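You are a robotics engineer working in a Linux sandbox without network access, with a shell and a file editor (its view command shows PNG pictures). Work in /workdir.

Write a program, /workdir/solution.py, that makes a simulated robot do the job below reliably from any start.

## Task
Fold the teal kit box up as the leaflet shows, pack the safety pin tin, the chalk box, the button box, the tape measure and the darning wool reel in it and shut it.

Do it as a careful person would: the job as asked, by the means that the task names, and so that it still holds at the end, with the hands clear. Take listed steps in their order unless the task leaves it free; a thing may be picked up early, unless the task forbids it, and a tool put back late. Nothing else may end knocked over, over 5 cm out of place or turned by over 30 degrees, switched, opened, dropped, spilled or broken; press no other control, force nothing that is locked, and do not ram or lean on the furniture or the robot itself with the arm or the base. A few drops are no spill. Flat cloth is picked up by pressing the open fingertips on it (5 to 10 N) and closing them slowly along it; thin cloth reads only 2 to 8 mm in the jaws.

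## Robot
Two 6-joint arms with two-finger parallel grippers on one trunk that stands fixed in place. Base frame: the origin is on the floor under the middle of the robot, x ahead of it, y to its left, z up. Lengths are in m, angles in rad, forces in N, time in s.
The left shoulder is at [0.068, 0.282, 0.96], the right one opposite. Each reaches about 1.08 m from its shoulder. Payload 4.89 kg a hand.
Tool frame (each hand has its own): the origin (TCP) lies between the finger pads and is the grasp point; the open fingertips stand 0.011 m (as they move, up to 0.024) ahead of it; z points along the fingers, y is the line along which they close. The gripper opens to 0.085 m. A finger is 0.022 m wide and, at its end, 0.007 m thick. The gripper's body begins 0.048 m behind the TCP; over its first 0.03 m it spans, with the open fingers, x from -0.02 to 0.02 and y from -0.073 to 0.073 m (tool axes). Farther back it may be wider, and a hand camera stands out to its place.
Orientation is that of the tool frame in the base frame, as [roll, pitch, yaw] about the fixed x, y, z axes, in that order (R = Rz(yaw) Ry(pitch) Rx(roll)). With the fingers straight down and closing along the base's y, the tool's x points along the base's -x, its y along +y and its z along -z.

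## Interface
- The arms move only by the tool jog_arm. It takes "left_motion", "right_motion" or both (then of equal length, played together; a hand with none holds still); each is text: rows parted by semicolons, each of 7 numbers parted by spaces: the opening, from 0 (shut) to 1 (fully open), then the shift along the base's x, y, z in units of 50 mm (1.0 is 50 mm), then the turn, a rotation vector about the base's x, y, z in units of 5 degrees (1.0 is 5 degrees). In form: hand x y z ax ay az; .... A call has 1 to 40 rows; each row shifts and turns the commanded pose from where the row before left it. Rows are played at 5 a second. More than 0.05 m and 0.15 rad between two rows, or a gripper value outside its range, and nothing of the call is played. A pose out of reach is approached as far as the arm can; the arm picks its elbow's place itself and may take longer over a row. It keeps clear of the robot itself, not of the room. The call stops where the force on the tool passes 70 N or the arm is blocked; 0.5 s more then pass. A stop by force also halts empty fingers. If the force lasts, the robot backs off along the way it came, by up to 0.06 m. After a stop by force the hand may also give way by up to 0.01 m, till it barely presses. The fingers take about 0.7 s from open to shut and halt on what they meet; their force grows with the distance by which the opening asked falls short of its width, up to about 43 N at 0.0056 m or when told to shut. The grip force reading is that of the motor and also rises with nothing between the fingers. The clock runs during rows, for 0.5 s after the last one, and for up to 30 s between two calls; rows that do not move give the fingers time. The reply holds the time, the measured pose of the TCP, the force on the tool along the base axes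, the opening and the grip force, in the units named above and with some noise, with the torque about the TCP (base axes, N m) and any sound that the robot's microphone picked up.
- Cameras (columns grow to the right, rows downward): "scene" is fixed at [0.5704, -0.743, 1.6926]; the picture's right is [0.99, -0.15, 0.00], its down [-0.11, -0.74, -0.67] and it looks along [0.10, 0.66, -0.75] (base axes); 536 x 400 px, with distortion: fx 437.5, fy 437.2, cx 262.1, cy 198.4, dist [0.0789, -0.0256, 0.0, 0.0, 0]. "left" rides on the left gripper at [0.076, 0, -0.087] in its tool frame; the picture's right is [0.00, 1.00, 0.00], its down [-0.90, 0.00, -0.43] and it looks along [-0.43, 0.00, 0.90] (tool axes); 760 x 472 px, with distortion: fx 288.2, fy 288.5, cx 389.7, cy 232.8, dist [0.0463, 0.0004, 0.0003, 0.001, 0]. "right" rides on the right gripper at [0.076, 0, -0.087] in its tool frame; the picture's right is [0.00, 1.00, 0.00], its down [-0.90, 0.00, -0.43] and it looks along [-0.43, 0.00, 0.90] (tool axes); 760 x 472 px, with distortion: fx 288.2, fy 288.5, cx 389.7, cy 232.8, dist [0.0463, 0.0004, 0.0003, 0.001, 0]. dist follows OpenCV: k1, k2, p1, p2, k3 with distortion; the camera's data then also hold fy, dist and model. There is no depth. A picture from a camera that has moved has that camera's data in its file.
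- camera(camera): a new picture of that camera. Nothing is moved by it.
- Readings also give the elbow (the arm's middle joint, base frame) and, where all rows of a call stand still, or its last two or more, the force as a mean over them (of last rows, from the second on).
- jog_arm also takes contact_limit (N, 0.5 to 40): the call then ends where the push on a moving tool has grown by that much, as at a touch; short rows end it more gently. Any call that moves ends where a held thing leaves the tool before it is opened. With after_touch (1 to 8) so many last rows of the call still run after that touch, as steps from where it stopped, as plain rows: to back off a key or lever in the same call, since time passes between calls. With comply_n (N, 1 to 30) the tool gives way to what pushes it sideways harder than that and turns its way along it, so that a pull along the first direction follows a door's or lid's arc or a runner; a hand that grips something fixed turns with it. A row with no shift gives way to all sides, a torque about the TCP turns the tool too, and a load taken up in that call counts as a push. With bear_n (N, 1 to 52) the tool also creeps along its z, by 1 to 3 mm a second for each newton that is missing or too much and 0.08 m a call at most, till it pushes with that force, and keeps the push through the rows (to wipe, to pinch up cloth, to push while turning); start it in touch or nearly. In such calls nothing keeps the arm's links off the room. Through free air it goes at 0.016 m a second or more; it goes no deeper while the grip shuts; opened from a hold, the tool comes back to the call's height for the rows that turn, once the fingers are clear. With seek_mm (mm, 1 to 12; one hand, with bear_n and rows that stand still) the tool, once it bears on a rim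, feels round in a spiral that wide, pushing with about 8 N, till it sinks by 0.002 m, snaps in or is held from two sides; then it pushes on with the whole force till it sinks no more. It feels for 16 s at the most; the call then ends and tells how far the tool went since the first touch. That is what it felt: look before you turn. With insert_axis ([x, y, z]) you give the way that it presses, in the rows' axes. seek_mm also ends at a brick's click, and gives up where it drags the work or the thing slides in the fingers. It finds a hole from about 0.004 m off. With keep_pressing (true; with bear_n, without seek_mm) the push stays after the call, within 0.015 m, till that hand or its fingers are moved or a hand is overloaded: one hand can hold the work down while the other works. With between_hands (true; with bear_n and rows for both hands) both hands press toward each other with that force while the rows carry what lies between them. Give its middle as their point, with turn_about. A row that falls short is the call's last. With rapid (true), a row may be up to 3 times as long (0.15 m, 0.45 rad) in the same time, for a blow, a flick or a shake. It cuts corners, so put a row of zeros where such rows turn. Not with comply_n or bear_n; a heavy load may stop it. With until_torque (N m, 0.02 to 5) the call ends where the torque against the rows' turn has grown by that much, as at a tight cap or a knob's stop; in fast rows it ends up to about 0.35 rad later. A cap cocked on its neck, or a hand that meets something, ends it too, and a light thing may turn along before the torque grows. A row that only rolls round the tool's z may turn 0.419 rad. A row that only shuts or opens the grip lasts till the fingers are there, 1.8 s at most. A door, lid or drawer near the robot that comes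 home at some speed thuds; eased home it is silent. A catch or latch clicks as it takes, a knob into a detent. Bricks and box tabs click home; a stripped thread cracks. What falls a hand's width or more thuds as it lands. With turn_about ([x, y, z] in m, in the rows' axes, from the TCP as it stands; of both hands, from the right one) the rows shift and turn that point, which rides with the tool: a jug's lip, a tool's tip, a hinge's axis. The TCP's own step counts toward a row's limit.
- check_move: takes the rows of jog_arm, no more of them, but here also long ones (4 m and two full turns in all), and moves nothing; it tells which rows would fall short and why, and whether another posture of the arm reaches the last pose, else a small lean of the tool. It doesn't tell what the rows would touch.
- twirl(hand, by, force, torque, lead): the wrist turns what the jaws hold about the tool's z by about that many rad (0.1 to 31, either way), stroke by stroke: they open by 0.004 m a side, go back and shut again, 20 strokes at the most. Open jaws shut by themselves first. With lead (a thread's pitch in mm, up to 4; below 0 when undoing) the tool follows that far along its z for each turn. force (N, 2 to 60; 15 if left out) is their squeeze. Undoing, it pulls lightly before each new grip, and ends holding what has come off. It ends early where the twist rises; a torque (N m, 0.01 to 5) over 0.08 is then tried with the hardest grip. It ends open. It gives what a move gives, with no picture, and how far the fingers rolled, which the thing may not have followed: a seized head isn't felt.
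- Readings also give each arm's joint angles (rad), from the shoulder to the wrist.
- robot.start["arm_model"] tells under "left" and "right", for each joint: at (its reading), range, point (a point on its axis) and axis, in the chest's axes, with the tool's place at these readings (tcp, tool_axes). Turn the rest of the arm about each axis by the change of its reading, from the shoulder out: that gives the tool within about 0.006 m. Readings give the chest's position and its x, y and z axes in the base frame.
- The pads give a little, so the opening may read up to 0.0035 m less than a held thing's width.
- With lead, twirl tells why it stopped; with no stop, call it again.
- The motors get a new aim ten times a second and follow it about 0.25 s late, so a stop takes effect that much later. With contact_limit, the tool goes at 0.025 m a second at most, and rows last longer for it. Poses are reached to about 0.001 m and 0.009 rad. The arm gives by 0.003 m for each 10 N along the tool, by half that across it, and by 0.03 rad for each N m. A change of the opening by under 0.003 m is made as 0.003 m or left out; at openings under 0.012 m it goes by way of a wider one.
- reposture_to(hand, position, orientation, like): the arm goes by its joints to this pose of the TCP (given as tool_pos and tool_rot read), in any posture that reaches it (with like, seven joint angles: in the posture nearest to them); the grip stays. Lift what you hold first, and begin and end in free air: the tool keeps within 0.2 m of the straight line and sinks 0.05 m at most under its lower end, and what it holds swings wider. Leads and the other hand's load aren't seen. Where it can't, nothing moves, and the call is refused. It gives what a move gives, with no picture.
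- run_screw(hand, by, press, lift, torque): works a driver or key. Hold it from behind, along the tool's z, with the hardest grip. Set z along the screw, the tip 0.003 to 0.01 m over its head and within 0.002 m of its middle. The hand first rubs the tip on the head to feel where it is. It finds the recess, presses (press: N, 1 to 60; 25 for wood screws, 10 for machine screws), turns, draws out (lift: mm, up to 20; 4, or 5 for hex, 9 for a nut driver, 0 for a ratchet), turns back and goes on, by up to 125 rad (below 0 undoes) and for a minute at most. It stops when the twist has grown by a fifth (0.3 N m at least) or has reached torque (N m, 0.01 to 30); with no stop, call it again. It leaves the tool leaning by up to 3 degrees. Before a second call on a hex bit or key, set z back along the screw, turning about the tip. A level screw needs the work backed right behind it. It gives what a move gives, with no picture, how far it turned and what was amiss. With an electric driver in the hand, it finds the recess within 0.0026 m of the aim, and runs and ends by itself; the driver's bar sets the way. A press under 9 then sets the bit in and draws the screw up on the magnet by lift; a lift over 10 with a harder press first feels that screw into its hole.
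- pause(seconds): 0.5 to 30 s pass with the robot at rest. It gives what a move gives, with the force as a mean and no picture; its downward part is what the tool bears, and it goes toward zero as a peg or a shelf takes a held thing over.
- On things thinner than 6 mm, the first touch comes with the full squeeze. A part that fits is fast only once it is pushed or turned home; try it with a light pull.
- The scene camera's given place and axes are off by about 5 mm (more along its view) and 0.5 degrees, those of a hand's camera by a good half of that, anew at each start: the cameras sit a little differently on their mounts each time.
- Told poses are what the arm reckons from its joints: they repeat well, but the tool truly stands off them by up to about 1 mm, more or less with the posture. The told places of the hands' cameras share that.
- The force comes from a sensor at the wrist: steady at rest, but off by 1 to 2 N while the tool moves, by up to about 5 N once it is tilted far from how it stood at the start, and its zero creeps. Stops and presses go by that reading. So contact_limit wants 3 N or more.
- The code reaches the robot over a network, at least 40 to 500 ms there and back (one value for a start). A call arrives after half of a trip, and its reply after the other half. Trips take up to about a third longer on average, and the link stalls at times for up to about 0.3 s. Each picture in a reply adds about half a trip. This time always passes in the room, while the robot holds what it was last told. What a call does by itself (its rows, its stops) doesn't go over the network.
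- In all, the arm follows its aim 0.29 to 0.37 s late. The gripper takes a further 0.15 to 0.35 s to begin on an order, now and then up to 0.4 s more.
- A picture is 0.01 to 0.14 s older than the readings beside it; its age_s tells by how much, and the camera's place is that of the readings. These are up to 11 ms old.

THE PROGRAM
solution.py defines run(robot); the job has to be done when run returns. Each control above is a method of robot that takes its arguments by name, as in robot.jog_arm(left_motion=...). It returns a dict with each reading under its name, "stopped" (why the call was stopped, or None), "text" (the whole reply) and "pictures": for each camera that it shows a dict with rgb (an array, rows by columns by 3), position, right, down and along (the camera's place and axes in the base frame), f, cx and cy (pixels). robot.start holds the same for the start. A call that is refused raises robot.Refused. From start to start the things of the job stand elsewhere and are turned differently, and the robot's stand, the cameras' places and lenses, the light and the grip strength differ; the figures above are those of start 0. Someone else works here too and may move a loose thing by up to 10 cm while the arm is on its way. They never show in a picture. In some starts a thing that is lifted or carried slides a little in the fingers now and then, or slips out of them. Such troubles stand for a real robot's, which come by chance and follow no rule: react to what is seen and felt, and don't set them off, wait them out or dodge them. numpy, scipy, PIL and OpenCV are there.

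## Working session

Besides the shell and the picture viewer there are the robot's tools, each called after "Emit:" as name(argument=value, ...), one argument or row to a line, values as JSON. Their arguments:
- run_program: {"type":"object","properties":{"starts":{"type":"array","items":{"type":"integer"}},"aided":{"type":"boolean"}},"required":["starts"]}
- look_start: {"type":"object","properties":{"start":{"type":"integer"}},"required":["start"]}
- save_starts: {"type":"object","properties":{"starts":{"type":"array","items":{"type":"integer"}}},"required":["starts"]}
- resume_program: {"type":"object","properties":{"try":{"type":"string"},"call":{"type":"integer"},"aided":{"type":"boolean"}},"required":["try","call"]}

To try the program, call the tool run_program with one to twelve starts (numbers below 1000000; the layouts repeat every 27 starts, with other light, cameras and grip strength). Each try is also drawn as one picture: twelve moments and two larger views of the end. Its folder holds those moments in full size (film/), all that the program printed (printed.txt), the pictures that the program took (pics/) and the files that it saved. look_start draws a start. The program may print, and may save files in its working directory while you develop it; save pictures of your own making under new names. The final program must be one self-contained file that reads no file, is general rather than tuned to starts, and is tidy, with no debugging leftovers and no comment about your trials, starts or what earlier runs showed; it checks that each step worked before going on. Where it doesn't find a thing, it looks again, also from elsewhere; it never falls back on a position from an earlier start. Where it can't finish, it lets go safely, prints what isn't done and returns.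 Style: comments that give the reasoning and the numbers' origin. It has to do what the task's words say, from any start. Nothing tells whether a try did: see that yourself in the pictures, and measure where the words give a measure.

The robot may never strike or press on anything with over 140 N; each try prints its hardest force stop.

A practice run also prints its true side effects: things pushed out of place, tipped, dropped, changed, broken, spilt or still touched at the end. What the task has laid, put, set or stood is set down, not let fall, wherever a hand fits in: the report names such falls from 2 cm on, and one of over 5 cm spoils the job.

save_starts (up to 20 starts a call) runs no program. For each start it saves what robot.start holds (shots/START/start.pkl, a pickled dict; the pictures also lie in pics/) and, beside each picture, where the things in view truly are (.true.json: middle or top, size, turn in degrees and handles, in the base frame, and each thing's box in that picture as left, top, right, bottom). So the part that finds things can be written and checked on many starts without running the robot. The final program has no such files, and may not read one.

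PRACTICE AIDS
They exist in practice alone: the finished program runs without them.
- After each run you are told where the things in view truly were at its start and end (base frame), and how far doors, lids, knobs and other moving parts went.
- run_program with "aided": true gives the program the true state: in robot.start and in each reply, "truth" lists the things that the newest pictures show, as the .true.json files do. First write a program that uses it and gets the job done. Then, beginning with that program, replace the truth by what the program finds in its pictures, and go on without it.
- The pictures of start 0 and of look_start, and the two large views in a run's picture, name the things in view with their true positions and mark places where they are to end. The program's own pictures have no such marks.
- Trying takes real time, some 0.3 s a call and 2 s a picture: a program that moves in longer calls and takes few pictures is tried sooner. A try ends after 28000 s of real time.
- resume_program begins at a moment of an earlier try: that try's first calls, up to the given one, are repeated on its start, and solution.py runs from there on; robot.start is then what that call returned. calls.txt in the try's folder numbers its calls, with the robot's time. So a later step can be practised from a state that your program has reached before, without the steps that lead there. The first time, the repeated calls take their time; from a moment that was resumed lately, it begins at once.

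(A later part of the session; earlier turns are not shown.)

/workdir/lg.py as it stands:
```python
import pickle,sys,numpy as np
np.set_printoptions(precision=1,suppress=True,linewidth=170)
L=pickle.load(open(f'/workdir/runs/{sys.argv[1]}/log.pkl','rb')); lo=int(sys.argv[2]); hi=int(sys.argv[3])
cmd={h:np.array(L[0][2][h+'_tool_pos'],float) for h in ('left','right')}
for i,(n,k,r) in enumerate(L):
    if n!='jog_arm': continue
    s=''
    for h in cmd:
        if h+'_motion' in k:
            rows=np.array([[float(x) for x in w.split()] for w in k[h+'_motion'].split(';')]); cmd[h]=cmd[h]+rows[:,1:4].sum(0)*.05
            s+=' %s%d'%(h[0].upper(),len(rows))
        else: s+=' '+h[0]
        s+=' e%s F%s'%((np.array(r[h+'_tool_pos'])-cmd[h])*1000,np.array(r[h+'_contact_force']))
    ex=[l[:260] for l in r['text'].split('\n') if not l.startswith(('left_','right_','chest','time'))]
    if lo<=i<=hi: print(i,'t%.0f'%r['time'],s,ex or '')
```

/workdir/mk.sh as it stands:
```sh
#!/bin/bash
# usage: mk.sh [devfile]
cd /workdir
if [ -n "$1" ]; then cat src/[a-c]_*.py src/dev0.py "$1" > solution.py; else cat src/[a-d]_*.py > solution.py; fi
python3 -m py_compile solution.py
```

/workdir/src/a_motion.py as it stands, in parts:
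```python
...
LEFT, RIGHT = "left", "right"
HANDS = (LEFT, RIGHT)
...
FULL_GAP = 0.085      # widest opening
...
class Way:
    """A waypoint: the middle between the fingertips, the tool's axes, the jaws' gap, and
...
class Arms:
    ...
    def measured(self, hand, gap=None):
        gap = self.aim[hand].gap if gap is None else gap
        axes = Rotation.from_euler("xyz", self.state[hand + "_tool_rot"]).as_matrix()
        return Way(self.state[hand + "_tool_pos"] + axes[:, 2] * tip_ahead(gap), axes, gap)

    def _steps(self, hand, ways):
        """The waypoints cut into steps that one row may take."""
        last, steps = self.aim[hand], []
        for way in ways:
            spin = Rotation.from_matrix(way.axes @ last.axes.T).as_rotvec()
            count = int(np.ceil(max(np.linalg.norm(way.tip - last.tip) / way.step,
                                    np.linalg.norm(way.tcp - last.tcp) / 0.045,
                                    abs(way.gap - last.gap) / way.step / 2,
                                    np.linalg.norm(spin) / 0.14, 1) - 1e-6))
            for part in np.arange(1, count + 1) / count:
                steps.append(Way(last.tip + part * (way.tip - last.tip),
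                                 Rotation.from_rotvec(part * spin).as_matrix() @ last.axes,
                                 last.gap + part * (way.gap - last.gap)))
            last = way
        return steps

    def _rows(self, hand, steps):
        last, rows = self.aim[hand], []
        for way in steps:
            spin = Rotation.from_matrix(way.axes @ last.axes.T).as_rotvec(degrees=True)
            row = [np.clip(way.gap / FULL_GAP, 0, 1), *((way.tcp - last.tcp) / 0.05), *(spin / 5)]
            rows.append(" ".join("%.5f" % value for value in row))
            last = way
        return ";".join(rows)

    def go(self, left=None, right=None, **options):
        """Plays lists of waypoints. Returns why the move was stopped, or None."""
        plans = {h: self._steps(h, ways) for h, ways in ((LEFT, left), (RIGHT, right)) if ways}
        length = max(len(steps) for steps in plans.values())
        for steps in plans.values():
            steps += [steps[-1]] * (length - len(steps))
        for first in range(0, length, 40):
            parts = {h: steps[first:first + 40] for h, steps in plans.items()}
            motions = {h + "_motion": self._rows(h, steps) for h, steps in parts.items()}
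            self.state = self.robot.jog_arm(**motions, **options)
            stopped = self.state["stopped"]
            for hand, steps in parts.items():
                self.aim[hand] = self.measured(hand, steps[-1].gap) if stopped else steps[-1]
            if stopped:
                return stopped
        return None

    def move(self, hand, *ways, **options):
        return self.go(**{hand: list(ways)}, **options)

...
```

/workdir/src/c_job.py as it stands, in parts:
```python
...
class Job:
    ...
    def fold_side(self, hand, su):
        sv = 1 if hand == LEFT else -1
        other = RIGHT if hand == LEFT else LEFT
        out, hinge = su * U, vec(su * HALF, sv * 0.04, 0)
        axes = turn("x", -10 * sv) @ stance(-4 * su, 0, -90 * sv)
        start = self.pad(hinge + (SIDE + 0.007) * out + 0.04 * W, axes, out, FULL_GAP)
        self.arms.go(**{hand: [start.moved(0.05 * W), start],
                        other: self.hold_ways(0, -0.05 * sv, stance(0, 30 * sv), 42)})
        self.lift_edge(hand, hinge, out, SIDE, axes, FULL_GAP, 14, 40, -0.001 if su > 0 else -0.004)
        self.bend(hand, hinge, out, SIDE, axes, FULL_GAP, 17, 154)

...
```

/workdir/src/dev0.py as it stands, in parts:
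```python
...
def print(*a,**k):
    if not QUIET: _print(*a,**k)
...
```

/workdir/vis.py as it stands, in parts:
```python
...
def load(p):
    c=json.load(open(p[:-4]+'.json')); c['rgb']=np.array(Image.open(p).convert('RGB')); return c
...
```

```bash
cd /workdir && sed -i "s/if not l.startswith(('left_','right_','chest','time'))\]/if not l.startswith(('left_','right_','chest','time')) and 'joints allow' not in l]/" lg.py && python3 lg.py 032_start3 1 33 | cut -c1-250; python3 - <<'E'
import pickle
L=pickle.load(open('/workdir/runs/032_start3/log.pkl','rb'))
for i in (1,2,3,6,17):
    print(i,L[i][0],[(t['name'],t['centre'],t['yaw']) for t in L[i][2].get('truth',[]) if t['name'] in('teal kit box','black project board')])
print(L[24][2]['text'])
E
```

```text
4 t6  L18 e[-0.2 -0.3  2.5] F[ 0.4 -0.1  6.1] R18 e[-0.2  0.3  2. ] F[ 2.7 -0.6  4.4] 
5 t9  L11 e[-0.6 -0.3 -0. ] F[-0.1  0.   0.4] R11 e[ 0.2  0.1 -0.8] F[ 1.  -0.3 -0.3] 
7 t15  L14 e[ 0.2  0.1 -0. ] F[-0.1  0.1  0.3] R14 e[-0.   0.2 16.1] F[-6.3 -2.2 31.7] 
8 t16  L3 e[0.6 0.4 1.5] F[0.  1.2 3.6] r e[ 0.1  0.2 16.1] F[-5.6 -2.3 31.4] 
9 t18  L3 e[3.2 0.3 1.5] F[ 8.4 -0.2  3. ] r e[ 0.1  0.1 16.1] F[-6.2 -2.5 31.8] 
10 t19  L1 e[4.7 0.5 1.4] F[15.   0.2  1. ] r e[ 0.1  0.2 16.1] F[-6.8 -2.7 32.3] 
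11 t22  L8 e[3.2 0.9 1.7] F[11.   0.8  2.7] r e[-0.2  0.2 16.1] F[-6.9 -2.2 32.3] 
12 t29  L32 e[ 3.5 -0.2  5.2] F[11.5 -2.   8. ] r e[-0.1  0.2 16.1] F[-6.7 -2.1 32.1] 
13 t30  L2 e[ 4.7 -0.4  7. ] F[13.  -1.5 10.9] r e[-0.1  0.2 16.1] F[-6.7 -1.9 32.2] 
16 t38  L8 e[-0.4 -0.2 -0.6] F[0.7 0.  0.2] r e[-0.1  0.3 16.1] F[-6.1 -2.4 31.9] 
18 t40  l e[ 0.1 -0.2 -0.7] F[ 0.4 -0.2  0.1] R3 e[ 0.2 -0.  -0.7] F[-1.  -0.8 -1. ] 
19 t45  L18 e[ 0.5  1.  16.9] F[-6.   1.9 38.3] R18 e[0.4 0.6 0.1] F[-0.5 -0.6  0.3] 
20 t47  l e[ 0.6  1.  16.9] F[-5.5  1.5 37.9] R4 e[0.8 0.5 1. ] F[-1.   0.4  2.2] 
21 t49  l e[ 0.6  1.  16.9] F[-4.6  1.3 37.6] R3 e[-2.1  0.5 -0.1] F[-8.4  0.3  1.8] 
22 t50  l e[ 0.7  0.9 16.9] F[-3.8  1.1 37.3] R1 e[-4.   0.5 -0.3] F[-14.5  -0.7   3.6] 
23 t52  l e[ 2.1  1.5 17.8] F[-1.2  0.4  6. ] R8 e[-11.8   0.4 -22.4] F[-2.4 -0.8 -1.2] ['stopped in row 4 (right hand): the held thing left the tool; the commanded pose is now the measured one']
24 t60  l e[ 2.1  1.5 17.9] F[-1.3  0.5  6. ] R30 e[-13.1   0.6 -21. ] F[ 0.5 -0.2  0.1] 
25 t61  l e[ 2.1  1.5 17.9] F[-1.2  0.5  5.9] R1 e[-12.9   0.8 -20.6] F[ 0.  -0.5  0.2] 
28 t68  l e[ 2.2  1.5 17.9] F[-1.   0.4  5.6] R7 e[-13.    0.7 -21.1] F[-0.2 -0.8 -0.6] 
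31 t71  L1 e[ 1.8  1.  15.9] F[ 0.2  0.2 -0.7] r e[-12.6   0.9 -20.8] F[-0.2 -0.6 -0.2] 
32 t77  l e[ 1.5  1.  16.4] F[ 0.1  0.2 -0.6] R25 e[-12.9   0.7 -20.3] F[-0.4 -0.8 -0.9] 
1 camera [('teal kit box', [0.765, 0.081, 0.91], 180.0)]
2 camera [('teal kit box', [0.765, 0.081, 0.91], 180.0)]
3 camera [('teal kit box', [0.765, 0.081, 0.91], 180.0)]
6 camera [('teal kit box', [0.719, 0.081, 0.91], -180.0)]
17 camera [('teal kit box', [0.719, 0.081, 0.91], -179.0), ('black project board', [0.765, 0.01, 0.904], -90.0)]
time: 59.7
left_tool_pos: [0.7211, 0.144, 0.9343]
left_tool_rot: [-2.597, 0.014, -3.138]
left_contact_force: [-1.3, 0.5, 6.0]
left_ft_torque: [-0.11, 0.07, -0.05]
left_width: 0.0
left_finger_force: 31.4
left_joint angles: [0.026, 0.536, 0.0, 1.532, 2.1, 1.028, 0.035]
left_elbow: [0.2769, 0.4072, 1.3251]
right_tool_pos: [0.7114, 0.0389, 0.9471]
right_tool_rot: [-3.075, 0.178, -1.571]
right_contact_force: [0.5, -0.2, 0.1]
right_ft_torque: [0.0, 0.05, 0.04]
right_width: 0.0847
right_finger_force: 0.1
right_joint angles: [0.401, 0.7, 0.0, 1.166, 1.997, 1.433, -1.154]
right_elbow: [0.3091, -0.306, 1.285]
right joints allow a turn about the tool's z of: [4.189, -1.92]
chest position: [-0.0002, 0.0001, 0.9601]
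chest axes: [[1.0, 0.0, 0.0002], [0.0, 1.0, 0.0], [-0.0002, 0.0, 1.0]]
```

```bash
cd /workdir
python3 - <<'E'
p='/workdir/src/a_motion.py'; s=open(p).read()
i=s.index("    def _steps("); k=s.index("    def move(")
s=s[:i]+'''    def _steps(self, hand, ways):
        """The waypoints cut into steps that one row may take."""
        last, steps = self.aim[hand], []
        for way in ways:
            spin = Rotation.from_matrix(way.axes @ last.axes.T).as_rotvec()
            count = int(np.ceil(max(np.linalg.norm(way.tip - last.tip) / way.step,
                                    np.linalg.norm(way.tcp - last.tcp) / 0.045,
                                    abs(way.gap - last.gap) / way.step / 2,
                                    np.linalg.norm(spin) / 0.14, 1) - 1e-6))
            for part in np.arange(1, count + 1) / count:
                steps.append(Way(last.tip + part * (way.tip - last.tip),
                                 Rotation.from_rotvec(part * spin).as_matrix() @ last.axes,
                                 last.gap + part * (way.gap - last.gap), way.step))
            last = way
        return steps

    def _rows(self, hand, steps):
        last, rows = self.aim[hand], []
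        for way in steps:
            spin = Rotation.from_matrix(way.axes @ last.axes.T).as_rotvec(degrees=True)
            row = [np.clip(way.gap / FULL_GAP, 0, 1), *((way.tcp - last.tcp) / 0.05), *(spin / 5)]
            rows.append(" ".join("%.5f" % value for value in row))
            last = way
        return ";".join(rows)

    def go(self, left=None, right=None, carrying=False, **options):
        """Plays lists of waypoints. Returns why the move was stopped, or None.

        A stop makes both hands forget their aims. The robot also stops when card that
        lay between the fingers springs away; unless something is being carried, the move
        is then taken up again, and a hand that was holding the work down presses again."""
        todo = {h: ways for h, ways in ((LEFT, left), (RIGHT, right)) if ways}
        while todo:
            plans = {h: self._steps(h, ways) for h, ways in todo.items()}
            length = max(len(steps) for steps in plans.values())
            for steps in plans.values():
                steps += [steps[-1]] * (length - len(steps))
            self.state = self.robot.jog_arm(
                **{h + "_motion": self._rows(h, steps[:40]) for h, steps in plans.items()}, **options)
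            stopped = self.state["stopped"]
            if not stopped:
                self.aim.update({h: steps[:40][-1] for h, steps in plans.items()})
                todo = {h: steps[40:] for h, steps in plans.items() if length > 40}
                continue
            row = re.search(r"row (\\d+)", stopped)
            row = min(int(row.group(1)) if row else length, length, 40)
            todo = {h: plans[h][row - 1:] if h in plans else [self.aim[h]] for h in HANDS}
            self.aim = {h: self.measured(h, todo[h][0].gap) for h in HANDS}
            if carrying or "held thing" not in stopped:
                return stopped
        return None

'''+s[k:]
s="import re\n\n"+s
open(p,'w').write(s)
p='/workdir/src/c_job.py'; s=open(p).read()
s=s.replace("14, 40, -0.001 if su > 0 else -0.004)","14, 40)")
open(p,'w').write(s)
E
./mk.sh src/dev.py
```

```text
(no output)
```

Emit:
run_program(
  starts=[0,3],
  aided=true,
)

```text
start 0: the program ran to its end; ended at 145 s after 79 calls; force stops 0; side effects: kit box is still touched; kit box front is still touched; kit box inner is still touched; picture: runs/033_start0/film.png
truly, at the start (base frame, m): teal kit box middle [0.715, 0.031, 0.91], turned 180.0 degrees; safety pin tin middle [0.715, 0.325, 0.918], turned -86.0 degrees; teal kit box inside top [0.715, 0.03, 0.912], turned 180.0 degrees; chalk box middle [0.63, 0.325, 0.917], turned -93.0 degrees; button box middle [0.67, -0.405, 0.918], turned -85.0 degrees; tape measure middle [0.8, 0.325, 0.918], turned -90.0 degrees; darning wool reel middle [0.77, -0.405, 0.919], turned -90.0 degrees; teal kit box right lid wing middle [0.612, -0.193, 0.91], turned to 0.0 degrees (shut 90.0, open 0.0); teal kit box right back ear middle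 [0.602, -0.081, 0.91], turned to 0.0 degrees (shut 90.0, open 0.0); teal kit box lid middle [0.715, -0.19, 0.91], turned to 0.0 degrees (shut 90.0, open 0.0); teal kit box back wall middle [0.715, -0.082, 0.91], turned to -0.0 degrees (shut 90.0, open 0.0); teal kit box right side middle [0.602, 0.031, 0.91], turned to -0.0 degrees (shut 90.0, open 0.0); teal kit box right front ear middle [0.602, 0.144, 0.91], turned to -0.0 degrees (shut 90.0, open 0.0); black project board middle [0.715, -0.04, 0.904], turned -90.0 degrees; teal kit box lid flap middle [0.715, -0.293, 0.91], turned to 0.0 degrees (shut 90.0, open 0.0); teal kit box inner wall middle [0.715, 0.204, 0.91], turned to -0.0 degrees (shut 90.0, open 0.0)
truly, at the end (base frame, m): teal kit box middle [0.675, 0.03, 0.91], turned -178.0 degrees; safety pin tin middle [0.716, 0.325, 0.918], turned -86.0 degrees; teal kit box inside top [0.675, 0.028, 0.912], turned -178.0 degrees; chalk box middle [0.631, 0.325, 0.917], turned -93.0 degrees; button box middle [0.671, -0.405, 0.918], turned -85.0 degrees; tape measure middle [0.801, 0.325, 0.918], turned -90.0 degrees; darning wool reel middle [0.77, -0.405, 0.919], turned -90.0 degrees; teal kit box wall top middle [0.672, 0.114, 0.963], turned to 97.5 degrees (shut 90.0, open 0.0); teal kit box inner wall middle [0.672, 0.101, 0.938], turned to 62.2 degrees (shut 90.0, open 0.0); teal kit box front wall middle [0.672, 0.117, 0.937], turned to 88.9 degrees (shut 90.0, open 0.0); black project board middle [0.716, -0.04, 0.904], turned -90.0 degrees; teal kit box right front ear middle [0.615, 0.111, 0.937], turned to 89.6 degrees (shut 90.0, open 0.0); teal kit box left back ear middle [0.735, -0.056, 0.936], turned to 81.9 degrees (shut 90.0, open 0.0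); teal kit box right back ear middle [0.62, -0.059, 0.937], turned to 82.5 degrees (shut 90.0, open 0.0); teal kit box back wall middle [0.678, -0.083, 0.91], turned to 0.1 degrees (shut 90.0, open 0.0); teal kit box left side middle [0.761, 0.033, 0.937], turned to 90.5 degrees (shut 90.0, open 0.0)
truly, parts that move: teal kit box right lid wing turns from 90 (shut) to 0 (open) degrees: 0 at the start, 0 to 0 on the way, 0 at the end; teal kit box right back ear turns from 90 (shut) to 0 (open) degrees: 0 at the start, -47.3 to 144.3 on the way, 82.5 at the end; teal kit box lid turns from 90 (shut) to 0 (open) degrees: 0 at the start, 0 to 0 on the way, -0 at the end; teal kit box back wall turns from 90 (shut) to 0 (open) degrees: -0 at the start, -0 to 0.1 on the way, 0.1 at the end; teal kit box right side turns from 90 (shut) to 0 (open) degrees: -0 at the start, -0 to 151.7 on the way, 85.1 at the end; teal kit box right front ear turns from 90 (shut) to 0 (open) degrees: -0 at the start, -47.3 to 145.6 on the way, 89.6 at the end; teal kit box lid flap turns from 90 (shut) to 0 (open) degrees: 0 at the start, 0 to 0 on the way, 0 at the end; teal kit box inner wall turns from 90 (shut) to 0 (open) degrees: -0 at the start, -0 to 62.2 on the way, 62.2 at the end
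 0.91], -179.0, 0) bw=0 fw=0 lbe=-19.6 lfe=-19.6 ls=86.4 lid=-0 rbe=0 rs=0
bent r t54 [ -3.4 -40.3  26.2] e [0.3 0.4 4.2] F [-5.4  1.8  7.6] w 0.085  
  TRUTH  ([0.671, 0.03, 0.91], -179.0, 0) bw=0 fw=0 lfe=-19.6 ls=86.3 rbe=-47.3 rfe=-47.3 rs=151.7 wt=-0
  TRUTH  ([0.671, 0.03, 0.91], -179.0, 0) bw=0 fw=0 iw=0 lfe=-19.6 ls=86.3 rbe=-21.4 rfe=-21.4 rs=86.8 wt=-0
== call 29 sides
  TRUTH pinch ([0.672, 0.031, 0.91], -178.0, 0) bw=0 fw=0.1 iw=0 lfe=-19.6 ls=86.2 rbe=144.3 rfe=-21.4 rs=88.9 wt=-0
  TRUTH pinch ([0.672, 0.031, 0.91], -178.0, 0) bw=0 fw=0.1 iw=0 lbe=143.4 lfe=-19.6 ls=88.6 rfe=-21.4 rs=87.2 wt=-0
== call 38 back ears
  TRUTH pinch ([0.671, 0.03, 0.91], -178.0, 0) bw=0 fw=0 iw=0 lbe=82 lfe=145.6 ls=88.1 rbe=82.6 rs=87.1 wt=-0
  TRUTH pinch ([0.673, 0.03, 0.91], -178.0, 0) bw=0 fw=0 iw=0 lbe=81.9 ls=86.9 rbe=82.5 rfe=145.5 rs=86.4 wt=-0
  TRUTH  ([0.673, 0.03, 0.91], -178.0, 0) bw=-0 fw=0 lbe=81.9 lfe=83.2 ls=86.9 rbe=82.5 rfe=83.5 rs=85.1
== call 50 ears
  TRUTH  ([0.674, 0.029, 0.91], -178.0, 0) bw=0 fw=-0 iw=15.7 lbe=81.9 ls=86.9 rbe=82.5 rs=85.1 wt=8.1
== call 57 curled
== call 58 A70
(88, 15, 45) l t136 [-1.6 92.  62.6] e [-1.7  1.3  2.4] F [1.2 3.9 2.5] w 0.0195  
  TRUTH  ([0.674, 0.03, 0.91], -178.0, 0) bw=0.1 fw=90.5 iw=24 lbe=81.9 lfe=90.9 rbe=82.5 rfe=91.1 wt=16.5
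(90, 30, 50) l t137 [-1.3 83.  60. ] e [-1.4  1.4  5.8] F [-1.8  4.2 10.1] w 0.0203  
  TRUTH  ([0.674, 0.03, 0.91], -178.0, 0) bw=0.1 fw=91.3 iw=31.3 lbe=81.9 lfe=102.3 rbe=82.5 rfe=100.9 wt=30.9
(90, 60, 50) l t138 [-1.2 81.4 54.2] e [-1.3  1.   7.8] F [-1.6  4.3 15.1] w 0.0203  
  TRUTH  ([0.675, 0.03, 0.91], -178.0, 0) bw=0.1 fw=91.4 iw=31.1 lbe=81.9 lfe=102.6 rbe=82.5 rfe=101 wt=58.3
(90, 90, 50) l t140 [-1.3 83.  54.1] e [-1.3  0.7 11.9] F [-1.9  1.2 21. ] w 0.0183  
  TRUTH  ([0.675, 0.03, 0.91], -178.0, 0) bw=0.1 fw=91.3 iw=30.8 lbe=81.9 lfe=101.5 rbe=82.5 rfe=101 wt=59.8
(90, 90, 60) l t141 [-1.  80.9 55.3] e [-1.  -0.3 16.9] F [-4.   1.8 31.3] w 0.0187  
  TRUTH  ([0.675, 0.03, 0.91], -178.0, 0) bw=0.1 fw=91.3 iw=30.1 lbe=81.9 lfe=101.6 rbe=82.5 rfe=101.2 wt=61.2
(90, 90, 75) l t143 [-1.2 78.8 29.7] e [-1.1 -1.6  3.8] F [ 1.3 -3.9  6. ] w 0.0179  
  TRUTH  ([0.675, 0.03, 0.91], -178.0, 0) bw=0.1 fw=89.5 iw=61 lbe=81.9 lfe=90.6 ls=90.5 rbe=82.5 rfe=90.5 wt=97.6
(90, 90, 90) l t145 [-0.9 79.3 29.9] e [-0.7 -5.1  9.4] F [ 0.5 -9.9 17.4] w 0.0179  
  TRUTH  ([0.675, 0.03, 0.91], -178.0, 0) bw=0.1 fw=88.9 iw=62.2 lbe=81.9 ls=90.5 rbe=82.5 rfe=89.6 wt=97.5
== call 79 end

start 3: the program ran to its end; ended at 178 s after 81 calls; force stops 0; side effects: kit box is still touched; kit box inner is still touched; picture: runs/033_start3/film.png
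truly, at the start (base frame, m): teal kit box middle [0.765, 0.081, 0.91], turned 180.0 degrees; safety pin tin middle [0.765, 0.375, 0.918], turned -86.0 degrees; teal kit box inside top [0.765, 0.08, 0.912], turned 180.0 degrees; chalk box middle [0.68, 0.375, 0.917], turned -93.0 degrees; button box middle [0.72, -0.355, 0.918], turned -85.0 degrees; tape measure middle [0.85, 0.375, 0.918], turned -90.0 degrees; darning wool reel middle [0.82, -0.355, 0.919], turned -90.0 degrees; teal kit box right front ear middle [0.652, 0.194, 0.91], turned to -0.0 degrees (shut 90.0, open 0.0); teal kit box inner wall middle [0.765, 0.254, 0.91], turned to -0.0 degrees (shut 90.0, open 0.0); teal kit box wall top middle [0.765, 0.225, 0.91], turned to -0.0 degrees (shut 90.0, open 0.0); teal kit box front wall middle [0.765, 0.195, 0.91], turned to -0.0 degrees (shut 90.0, open 0.0); teal kit box right side middle [0.652, 0.081, 0.91], turned to -0.0 degrees (shut 90.0, open 0.0); teal kit box right lid wing middle [0.662, -0.143, 0.91], turned to 0.0 degrees (shut 90.0, open 0.0); teal kit box right back ear middle [0.652, -0.031, 0.91], turned to 0.0 degrees (shut 90.0, open 0.0); teal kit box lid middle [0.765, -0.14, 0.91], turned to 0.0 degrees (shut 90.0, open 0.0); teal kit box back wall middle [0.765, -0.032, 0.91], turned to -0.0 degrees (shut 90.0, open 0.0)
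truly, at the end (base frame, m): teal kit box middle [0.722, 0.081, 0.91], turned -179.0 degrees; safety pin tin middle [0.766, 0.375, 0.918], turned -86.0 degrees; teal kit box inside top [0.722, 0.08, 0.912], turned -179.0 degrees; chalk box middle [0.681, 0.375, 0.917], turned -93.0 degrees; button box middle [0.721, -0.355, 0.918], turned -85.0 degrees; tape measure middle [0.851, 0.375, 0.918], turned -90.0 degrees; darning wool reel middle [0.821, -0.355, 0.919], turned -90.0 degrees; teal kit box wall top middle [0.721, 0.164, 0.965], turned to 53.9 degrees (shut 90.0, open 0.0); teal kit box inner wall middle [0.721, 0.16, 0.941], turned to 121.4 degrees (shut 90.0, open 0.0); teal kit box front wall middle [0.721, 0.168, 0.937], turned to 90.5 degrees (shut 90.0, open 0.0); teal kit box right front ear middle [0.662, 0.164, 0.938], turned to 89.9 degrees (shut 90.0, open 0.0); black project board middle [0.766, 0.01, 0.904], turned -90.0 degrees; teal kit box left back ear middle [0.781, -0.004, 0.938], turned to 84.8 degrees (shut 90.0, open 0.0); teal kit box right back ear middle [0.665, -0.006, 0.938], turned to 84.3 degrees (shut 90.0, open 0.0); teal kit box back wall middle [0.724, -0.032, 0.91], turned to 0.1 degrees (shut 90.0, open 0.0); teal kit box left side middle [0.809, 0.082, 0.937], turned to 87.8 degrees (shut 90.0, open 0.0)
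truly, parts that move: teal kit box right front ear turns from 90 (shut) to 0 (open) degrees: -0 at the start, -49.4 to 146.2 on the way, 89.9 at the end; teal kit box inner wall turns from 90 (shut) to 0 (open) degrees: -0 at the start, -0 to 127.5 on the way, 121.4 at the end; teal kit box wall top turns from 90 (shut) to 0 (open) degrees: -0 at the start, -0 to 53.9 on the way, 53.9 at the end; teal kit box front wall turns from 90 (shut) to 0 (open) degrees: -0 at the start, -0 to 90.5 on the way, 90.5 at the end; teal kit box right side turns from 90 (shut) to 0 (open) degrees: -0 at the start, -0 to 152.2 on the way, 85.7 at the end; teal kit box right lid wing turns from 90 (shut) to 0 (open) degrees: 0 at the start, 0 to 0 on the way, 0 at the end; teal kit box right back ear turns from 90 (shut) to 0 (open) degrees: 0 at the start, -49.4 to 145.9 on the way, 84.3 at the end; teal kit box lid turns from 90 (shut) to 0 (open) degrees: 0 at the start, 0 to 0 on the way, 0 at the end
TH  ([0.719, 0.081, 0.91], -179.0, 0) bw=0 fw=0 lbe=-28.5 lfe=-28.5 ls=89.5 rbe=0 rs=0 wt=-0
bent r t65 [ -3.7 -39.5  26.2] e [-0.4  2.   4.7] F [-4.2  2.5  8.7] w 0.085  
  TRUTH  ([0.721, 0.081, 0.91], -179.0, 0) bw=0 fw=0 lfe=-28.5 ls=89.4 rbe=-49.4 rfe=-49.4 rs=152.2 wt=-0
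  TRUTH  ([0.721, 0.081, 0.91], -179.0, 0) bw=0 fw=0 iw=0 lfe=-28.5 ls=89.4 rbe=-23.6 rfe=-23.6 rs=88.4 wt=-0
== call 30 sides
  TRUTH pinch ([0.721, 0.081, 0.91], -179.0, 0) bw=0 fw=0 iw=0 lfe=-28.5 ls=89.4 rbe=145.7 rfe=-23.6 rlw=0 rs=92.2 wt=-0
  TRUTH pinch ([0.721, 0.081, 0.91], -179.0, 0) bw=0 fw=0 iw=0 lbe=147 lfe=-28.5 ls=87.8 rfe=-23.6 rs=88.8 wt=-0
== call 39 back ears
  TRUTH pinch ([0.72, 0.081, 0.91], -179.0, 0) bw=0 fw=0 iw=0 lbe=85 lfe=145.9 ls=88.8 rbe=84.4 rs=88.7 wt=-0
  TRUTH pinch ([0.721, 0.081, 0.91], -179.0, 0) bw=0 fw=0 lbe=84.9 lfe=84.7 ls=88.3 rbe=84.3 rfe=146.2 rs=87.3 wt=0
  TRUTH  ([0.721, 0.081, 0.91], -179.0, 0) bw=0 fw=0 lbe=84.9 lfe=84.7 ls=88.3 rbe=84.3 rfe=84.8 rs=85.7
== call 51 ears
  TRUTH  ([0.722, 0.08, 0.91], -179.0, 0) bw=0 fw=-0 iw=23.1 lbe=84.9 ls=88.3 rbe=84.3 rs=85.7 wt=3
== call 58 curled
== call 59 A70
(88, 15, 45) l t158 [-0.5 93.  65.6] e [-0.5  2.2  5.4] F [-0.1  2.9  9.7] w 0.0196  
  TRUTH  ([0.722, 0.08, 0.91], -179.0, 0) bw=0 fw=71.7 iw=67.3 lbe=84.9 lfe=87.7 rbe=84.3 rfe=87 wt=17.5
(90, 30, 50) l t161 [-0.4 82.5 58.9] e [-0.4  0.9  4.6] F [0.2 0.4 7.9] w 0.02  
  TRUTH  ([0.722, 0.08, 0.91], -179.0, 0) bw=0 fw=88.5 iw=72.4 lbe=84.9 lfe=89.5 rbe=84.3 rfe=89.4 wt=17.3
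(90, 60, 50) l t164 [-0.4 81.  51. ] e [-0.4  0.7  4.7] F [-0.1  1.   9.5] w 0.02  
  TRUTH  ([0.722, 0.08, 0.91], -179.0, 0) bw=0 fw=90.5 iw=103 lbe=84.9 lfe=90.1 rbe=84.3 rfe=90.7 wt=18
(90, 90, 50) l t167 [-0.3 81.9 47.8] e [-0.3 -0.4  5.5] F [ 0.6 -2.5  9.1] w 0.018  
  TRUTH  ([0.722, 0.08, 0.91], -179.0, 0) bw=0 fw=89 iw=119.1 lbe=84.9 lfe=89.5 ls=87.2 rbe=84.3 rfe=89.5 wt=17.3
(90, 90, 60) l t169 [-0.5 80.3 43.1] e [-0.5 -0.8  4.7] F [-0.7 -2.9  8.2] w 0.018  
  TRUTH  ([0.722, 0.08, 0.91], -179.0, 0) bw=0 fw=90.2 iw=127.5 lbe=84.9 ls=87.2 rbe=84.3 rfe=89.7 wt=17.1
(90, 90, 75) l t172 [-0.2 78.4 33. ] e [-0.1 -2.   7.1] F [ 0.9 -3.7 10.9] w 0.0185  
  TRUTH  ([0.722, 0.08, 0.91], -179.0, 0) bw=0 fw=90.4 iw=125.9 lbe=84.9 ls=87.4 rbe=84.3 rfe=89.9 wt=31
(90, 90, 90) l t177 [-0.1 83.9 22. ] e [-0.1 -0.5  1.5] F [ 0.4 -4.   3.4] w 0.0132  
  TRUTH  ([0.722, 0.081, 0.91], -179.0, 0) bw=0.1 fw=90.5 iw=121.5 lbe=84.8 ls=87.8 rbe=84.3 rfe=89.9 wt=53.8
== call 81 end
```

```bash
cd /workdir && ls && cat src/a_motion.py
```

```text
__pycache__
kin.py
lg.py
lib0.py
lib1.py
mk.sh
pics
runs
shots
solution.py
src
start0
t_rng.py
v
vis.py
import re

import numpy as np
import cv2
from scipy.optimize import least_squares
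from scipy.spatial.transform import Rotation

LEFT, RIGHT = "left", "right"
HANDS = (LEFT, RIGHT)

# ---------------------------------------------------------------- the gripper
FULL_GAP = 0.085      # widest opening
PAD_HALF = 0.011      # half a pad's width (tool x)
PAD_THICK = 0.0065    # a pad's thickness (tool y)
PAD_SOLE = 0.004      # flat part of a pad's end; its back edge is bevelled
STIFFNESS = 2400.0    # N/m by which the arm gives when it is aimed into a thing
DOWN = np.diag([-1.0, 1.0, -1.0])   # fingers down, camera on the robot's side


class Failed(Exception):
    """A step that could not be done."""


def vec(*values):
    return np.array(values, float)


def turn(axis, degrees):
    return Rotation.from_euler(axis, degrees, degrees=True).as_matrix()


def stance(forward=0.0, leftward=0.0, yaw=0.0):
    """Tool axes: fingers down, yawed, then pointed forward and to the left (degrees)."""
    return turn("x", leftward) @ turn("y", -forward) @ turn("z", yaw) @ DOWN


def tip_ahead(gap):
    """How far the fingertips stand ahead of the TCP: they ride on links 57 mm long."""
    return 0.023 - 0.0571 + np.sqrt(0.0571 ** 2 - (gap / 2 - 0.0063) ** 2) + 0.0003


class Way:
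    """A waypoint: the middle between the fingertips, the tool's axes, the jaws' gap, and
    the longest step (m per row of 0.2 s) on the way there."""

    def __init__(self, tip, axes, gap=0.0, step=0.04):
        self.tip, self.axes, self.gap, self.step = np.array(tip, float), axes, gap, step

    @property
    def tcp(self):
        return self.tip - self.axes[:, 2] * tip_ahead(self.gap)

    def moved(self, shift=(0, 0, 0), gap=None, step=0.04):
        return Way(self.tip + shift, self.axes, self.gap if gap is None else gap, step)


class Arms:
    """Moves both hands through waypoints and keeps track of the commanded poses."""

    def __init__(self, robot):
        self.robot = robot
        self.state = robot.start if "left_tool_pos" in robot.start else robot.pause(seconds=0.5)
        self.aim = {h: self.measured(h, self.width(h)) for h in HANDS}

    def width(self, hand):
        return min(self.state[hand + "_width"], FULL_GAP)

    def force(self, hand):
        return np.array(self.state[hand + "_contact_force"])

    def measured(self, hand, gap=None):
        gap = self.aim[hand].gap if gap is None else gap
        axes = Rotation.from_euler("xyz", self.state[hand + "_tool_rot"]).as_matrix()
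        return Way(self.state[hand + "_tool_pos"] + axes[:, 2] * tip_ahead(gap), axes, gap)

    def _steps(self, hand, ways):
        """The waypoints cut into steps that one row may take."""
        last, steps = self.aim[hand], []
        for way in ways:
            spin = Rotation.from_matrix(way.axes @ last.axes.T).as_rotvec()
            count = int(np.ceil(max(np.linalg.norm(way.tip - last.tip) / way.step,
                                    np.linalg.norm(way.tcp - last.tcp) / 0.045,
                                    abs(way.gap - last.gap) / way.step / 2,
                                    np.linalg.norm(spin) / 0.14, 1) - 1e-6))
            for part in np.arange(1, count + 1) / count:
                steps.append(Way(last.tip + part * (way.tip - last.tip),
                                 Rotation.from_rotvec(part * spin).as_matrix() @ last.axes,
                                 last.gap + part * (way.gap - last.gap), way.step))
            last = way
        return steps

    def _rows(self, hand, steps):
        last, rows = self.aim[hand], []
        for way in steps:
            spin = Rotation.from_matrix(way.axes @ last.axes.T).as_rotvec(degrees=True)
            row = [np.clip(way.gap / FULL_GAP, 0, 1), *((way.tcp - last.tcp) / 0.05), *(spin / 5)]
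            rows.append(" ".join("%.5f" % value for value in row))
            last = way
        return ";".join(rows)

    def go(self, left=None, right=None, carrying=False, **options):
        """Plays lists of waypoints. Returns why the move was stopped, or None.

        A stop makes both hands forget their aims. The robot also stops when card that
        lay between the fingers springs away; unless something is being carried, the move
        is then taken up again, and a hand that was holding the work down presses again."""
        todo = {h: ways for h, ways in ((LEFT, left), (RIGHT, right)) if ways}
        while todo:
            plans = {h: self._steps(h, ways) for h, ways in todo.items()}
            length = max(len(steps) for steps in plans.values())
            for steps in plans.values():
                steps += [steps[-1]] * (length - len(steps))
            self.state = self.robot.jog_arm(
                **{h + "_motion": self._rows(h, steps[:40]) for h, steps in plans.items()}, **options)
            stopped = self.state["stopped"]
            if not stopped:
                self.aim.update({h: steps[:40][-1] for h, steps in plans.items()})
                todo = {h: steps[40:] for h, steps in plans.items() if length > 40}
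                continue
            row = re.search(r"row (\d+)", stopped)
            row = min(int(row.group(1)) if row else length, length, 40)
            todo = {h: plans[h][row - 1:] if h in plans else [self.aim[h]] for h in HANDS}
            self.aim = {h: self.measured(h, todo[h][0].gap) for h in HANDS}
            if carrying or "held thing" not in stopped:
                return stopped
        return None

    def move(self, hand, *ways, **options):
        return self.go(**{hand: list(ways)}, **options)

    def shift(self, hand, shift, step=0.04, gap=None, **options):
        return self.move(hand, self.aim[hand].moved(shift, gap, step), **options)

    def wait(self, seconds):
        self.state = self.robot.pause(seconds=seconds)
```

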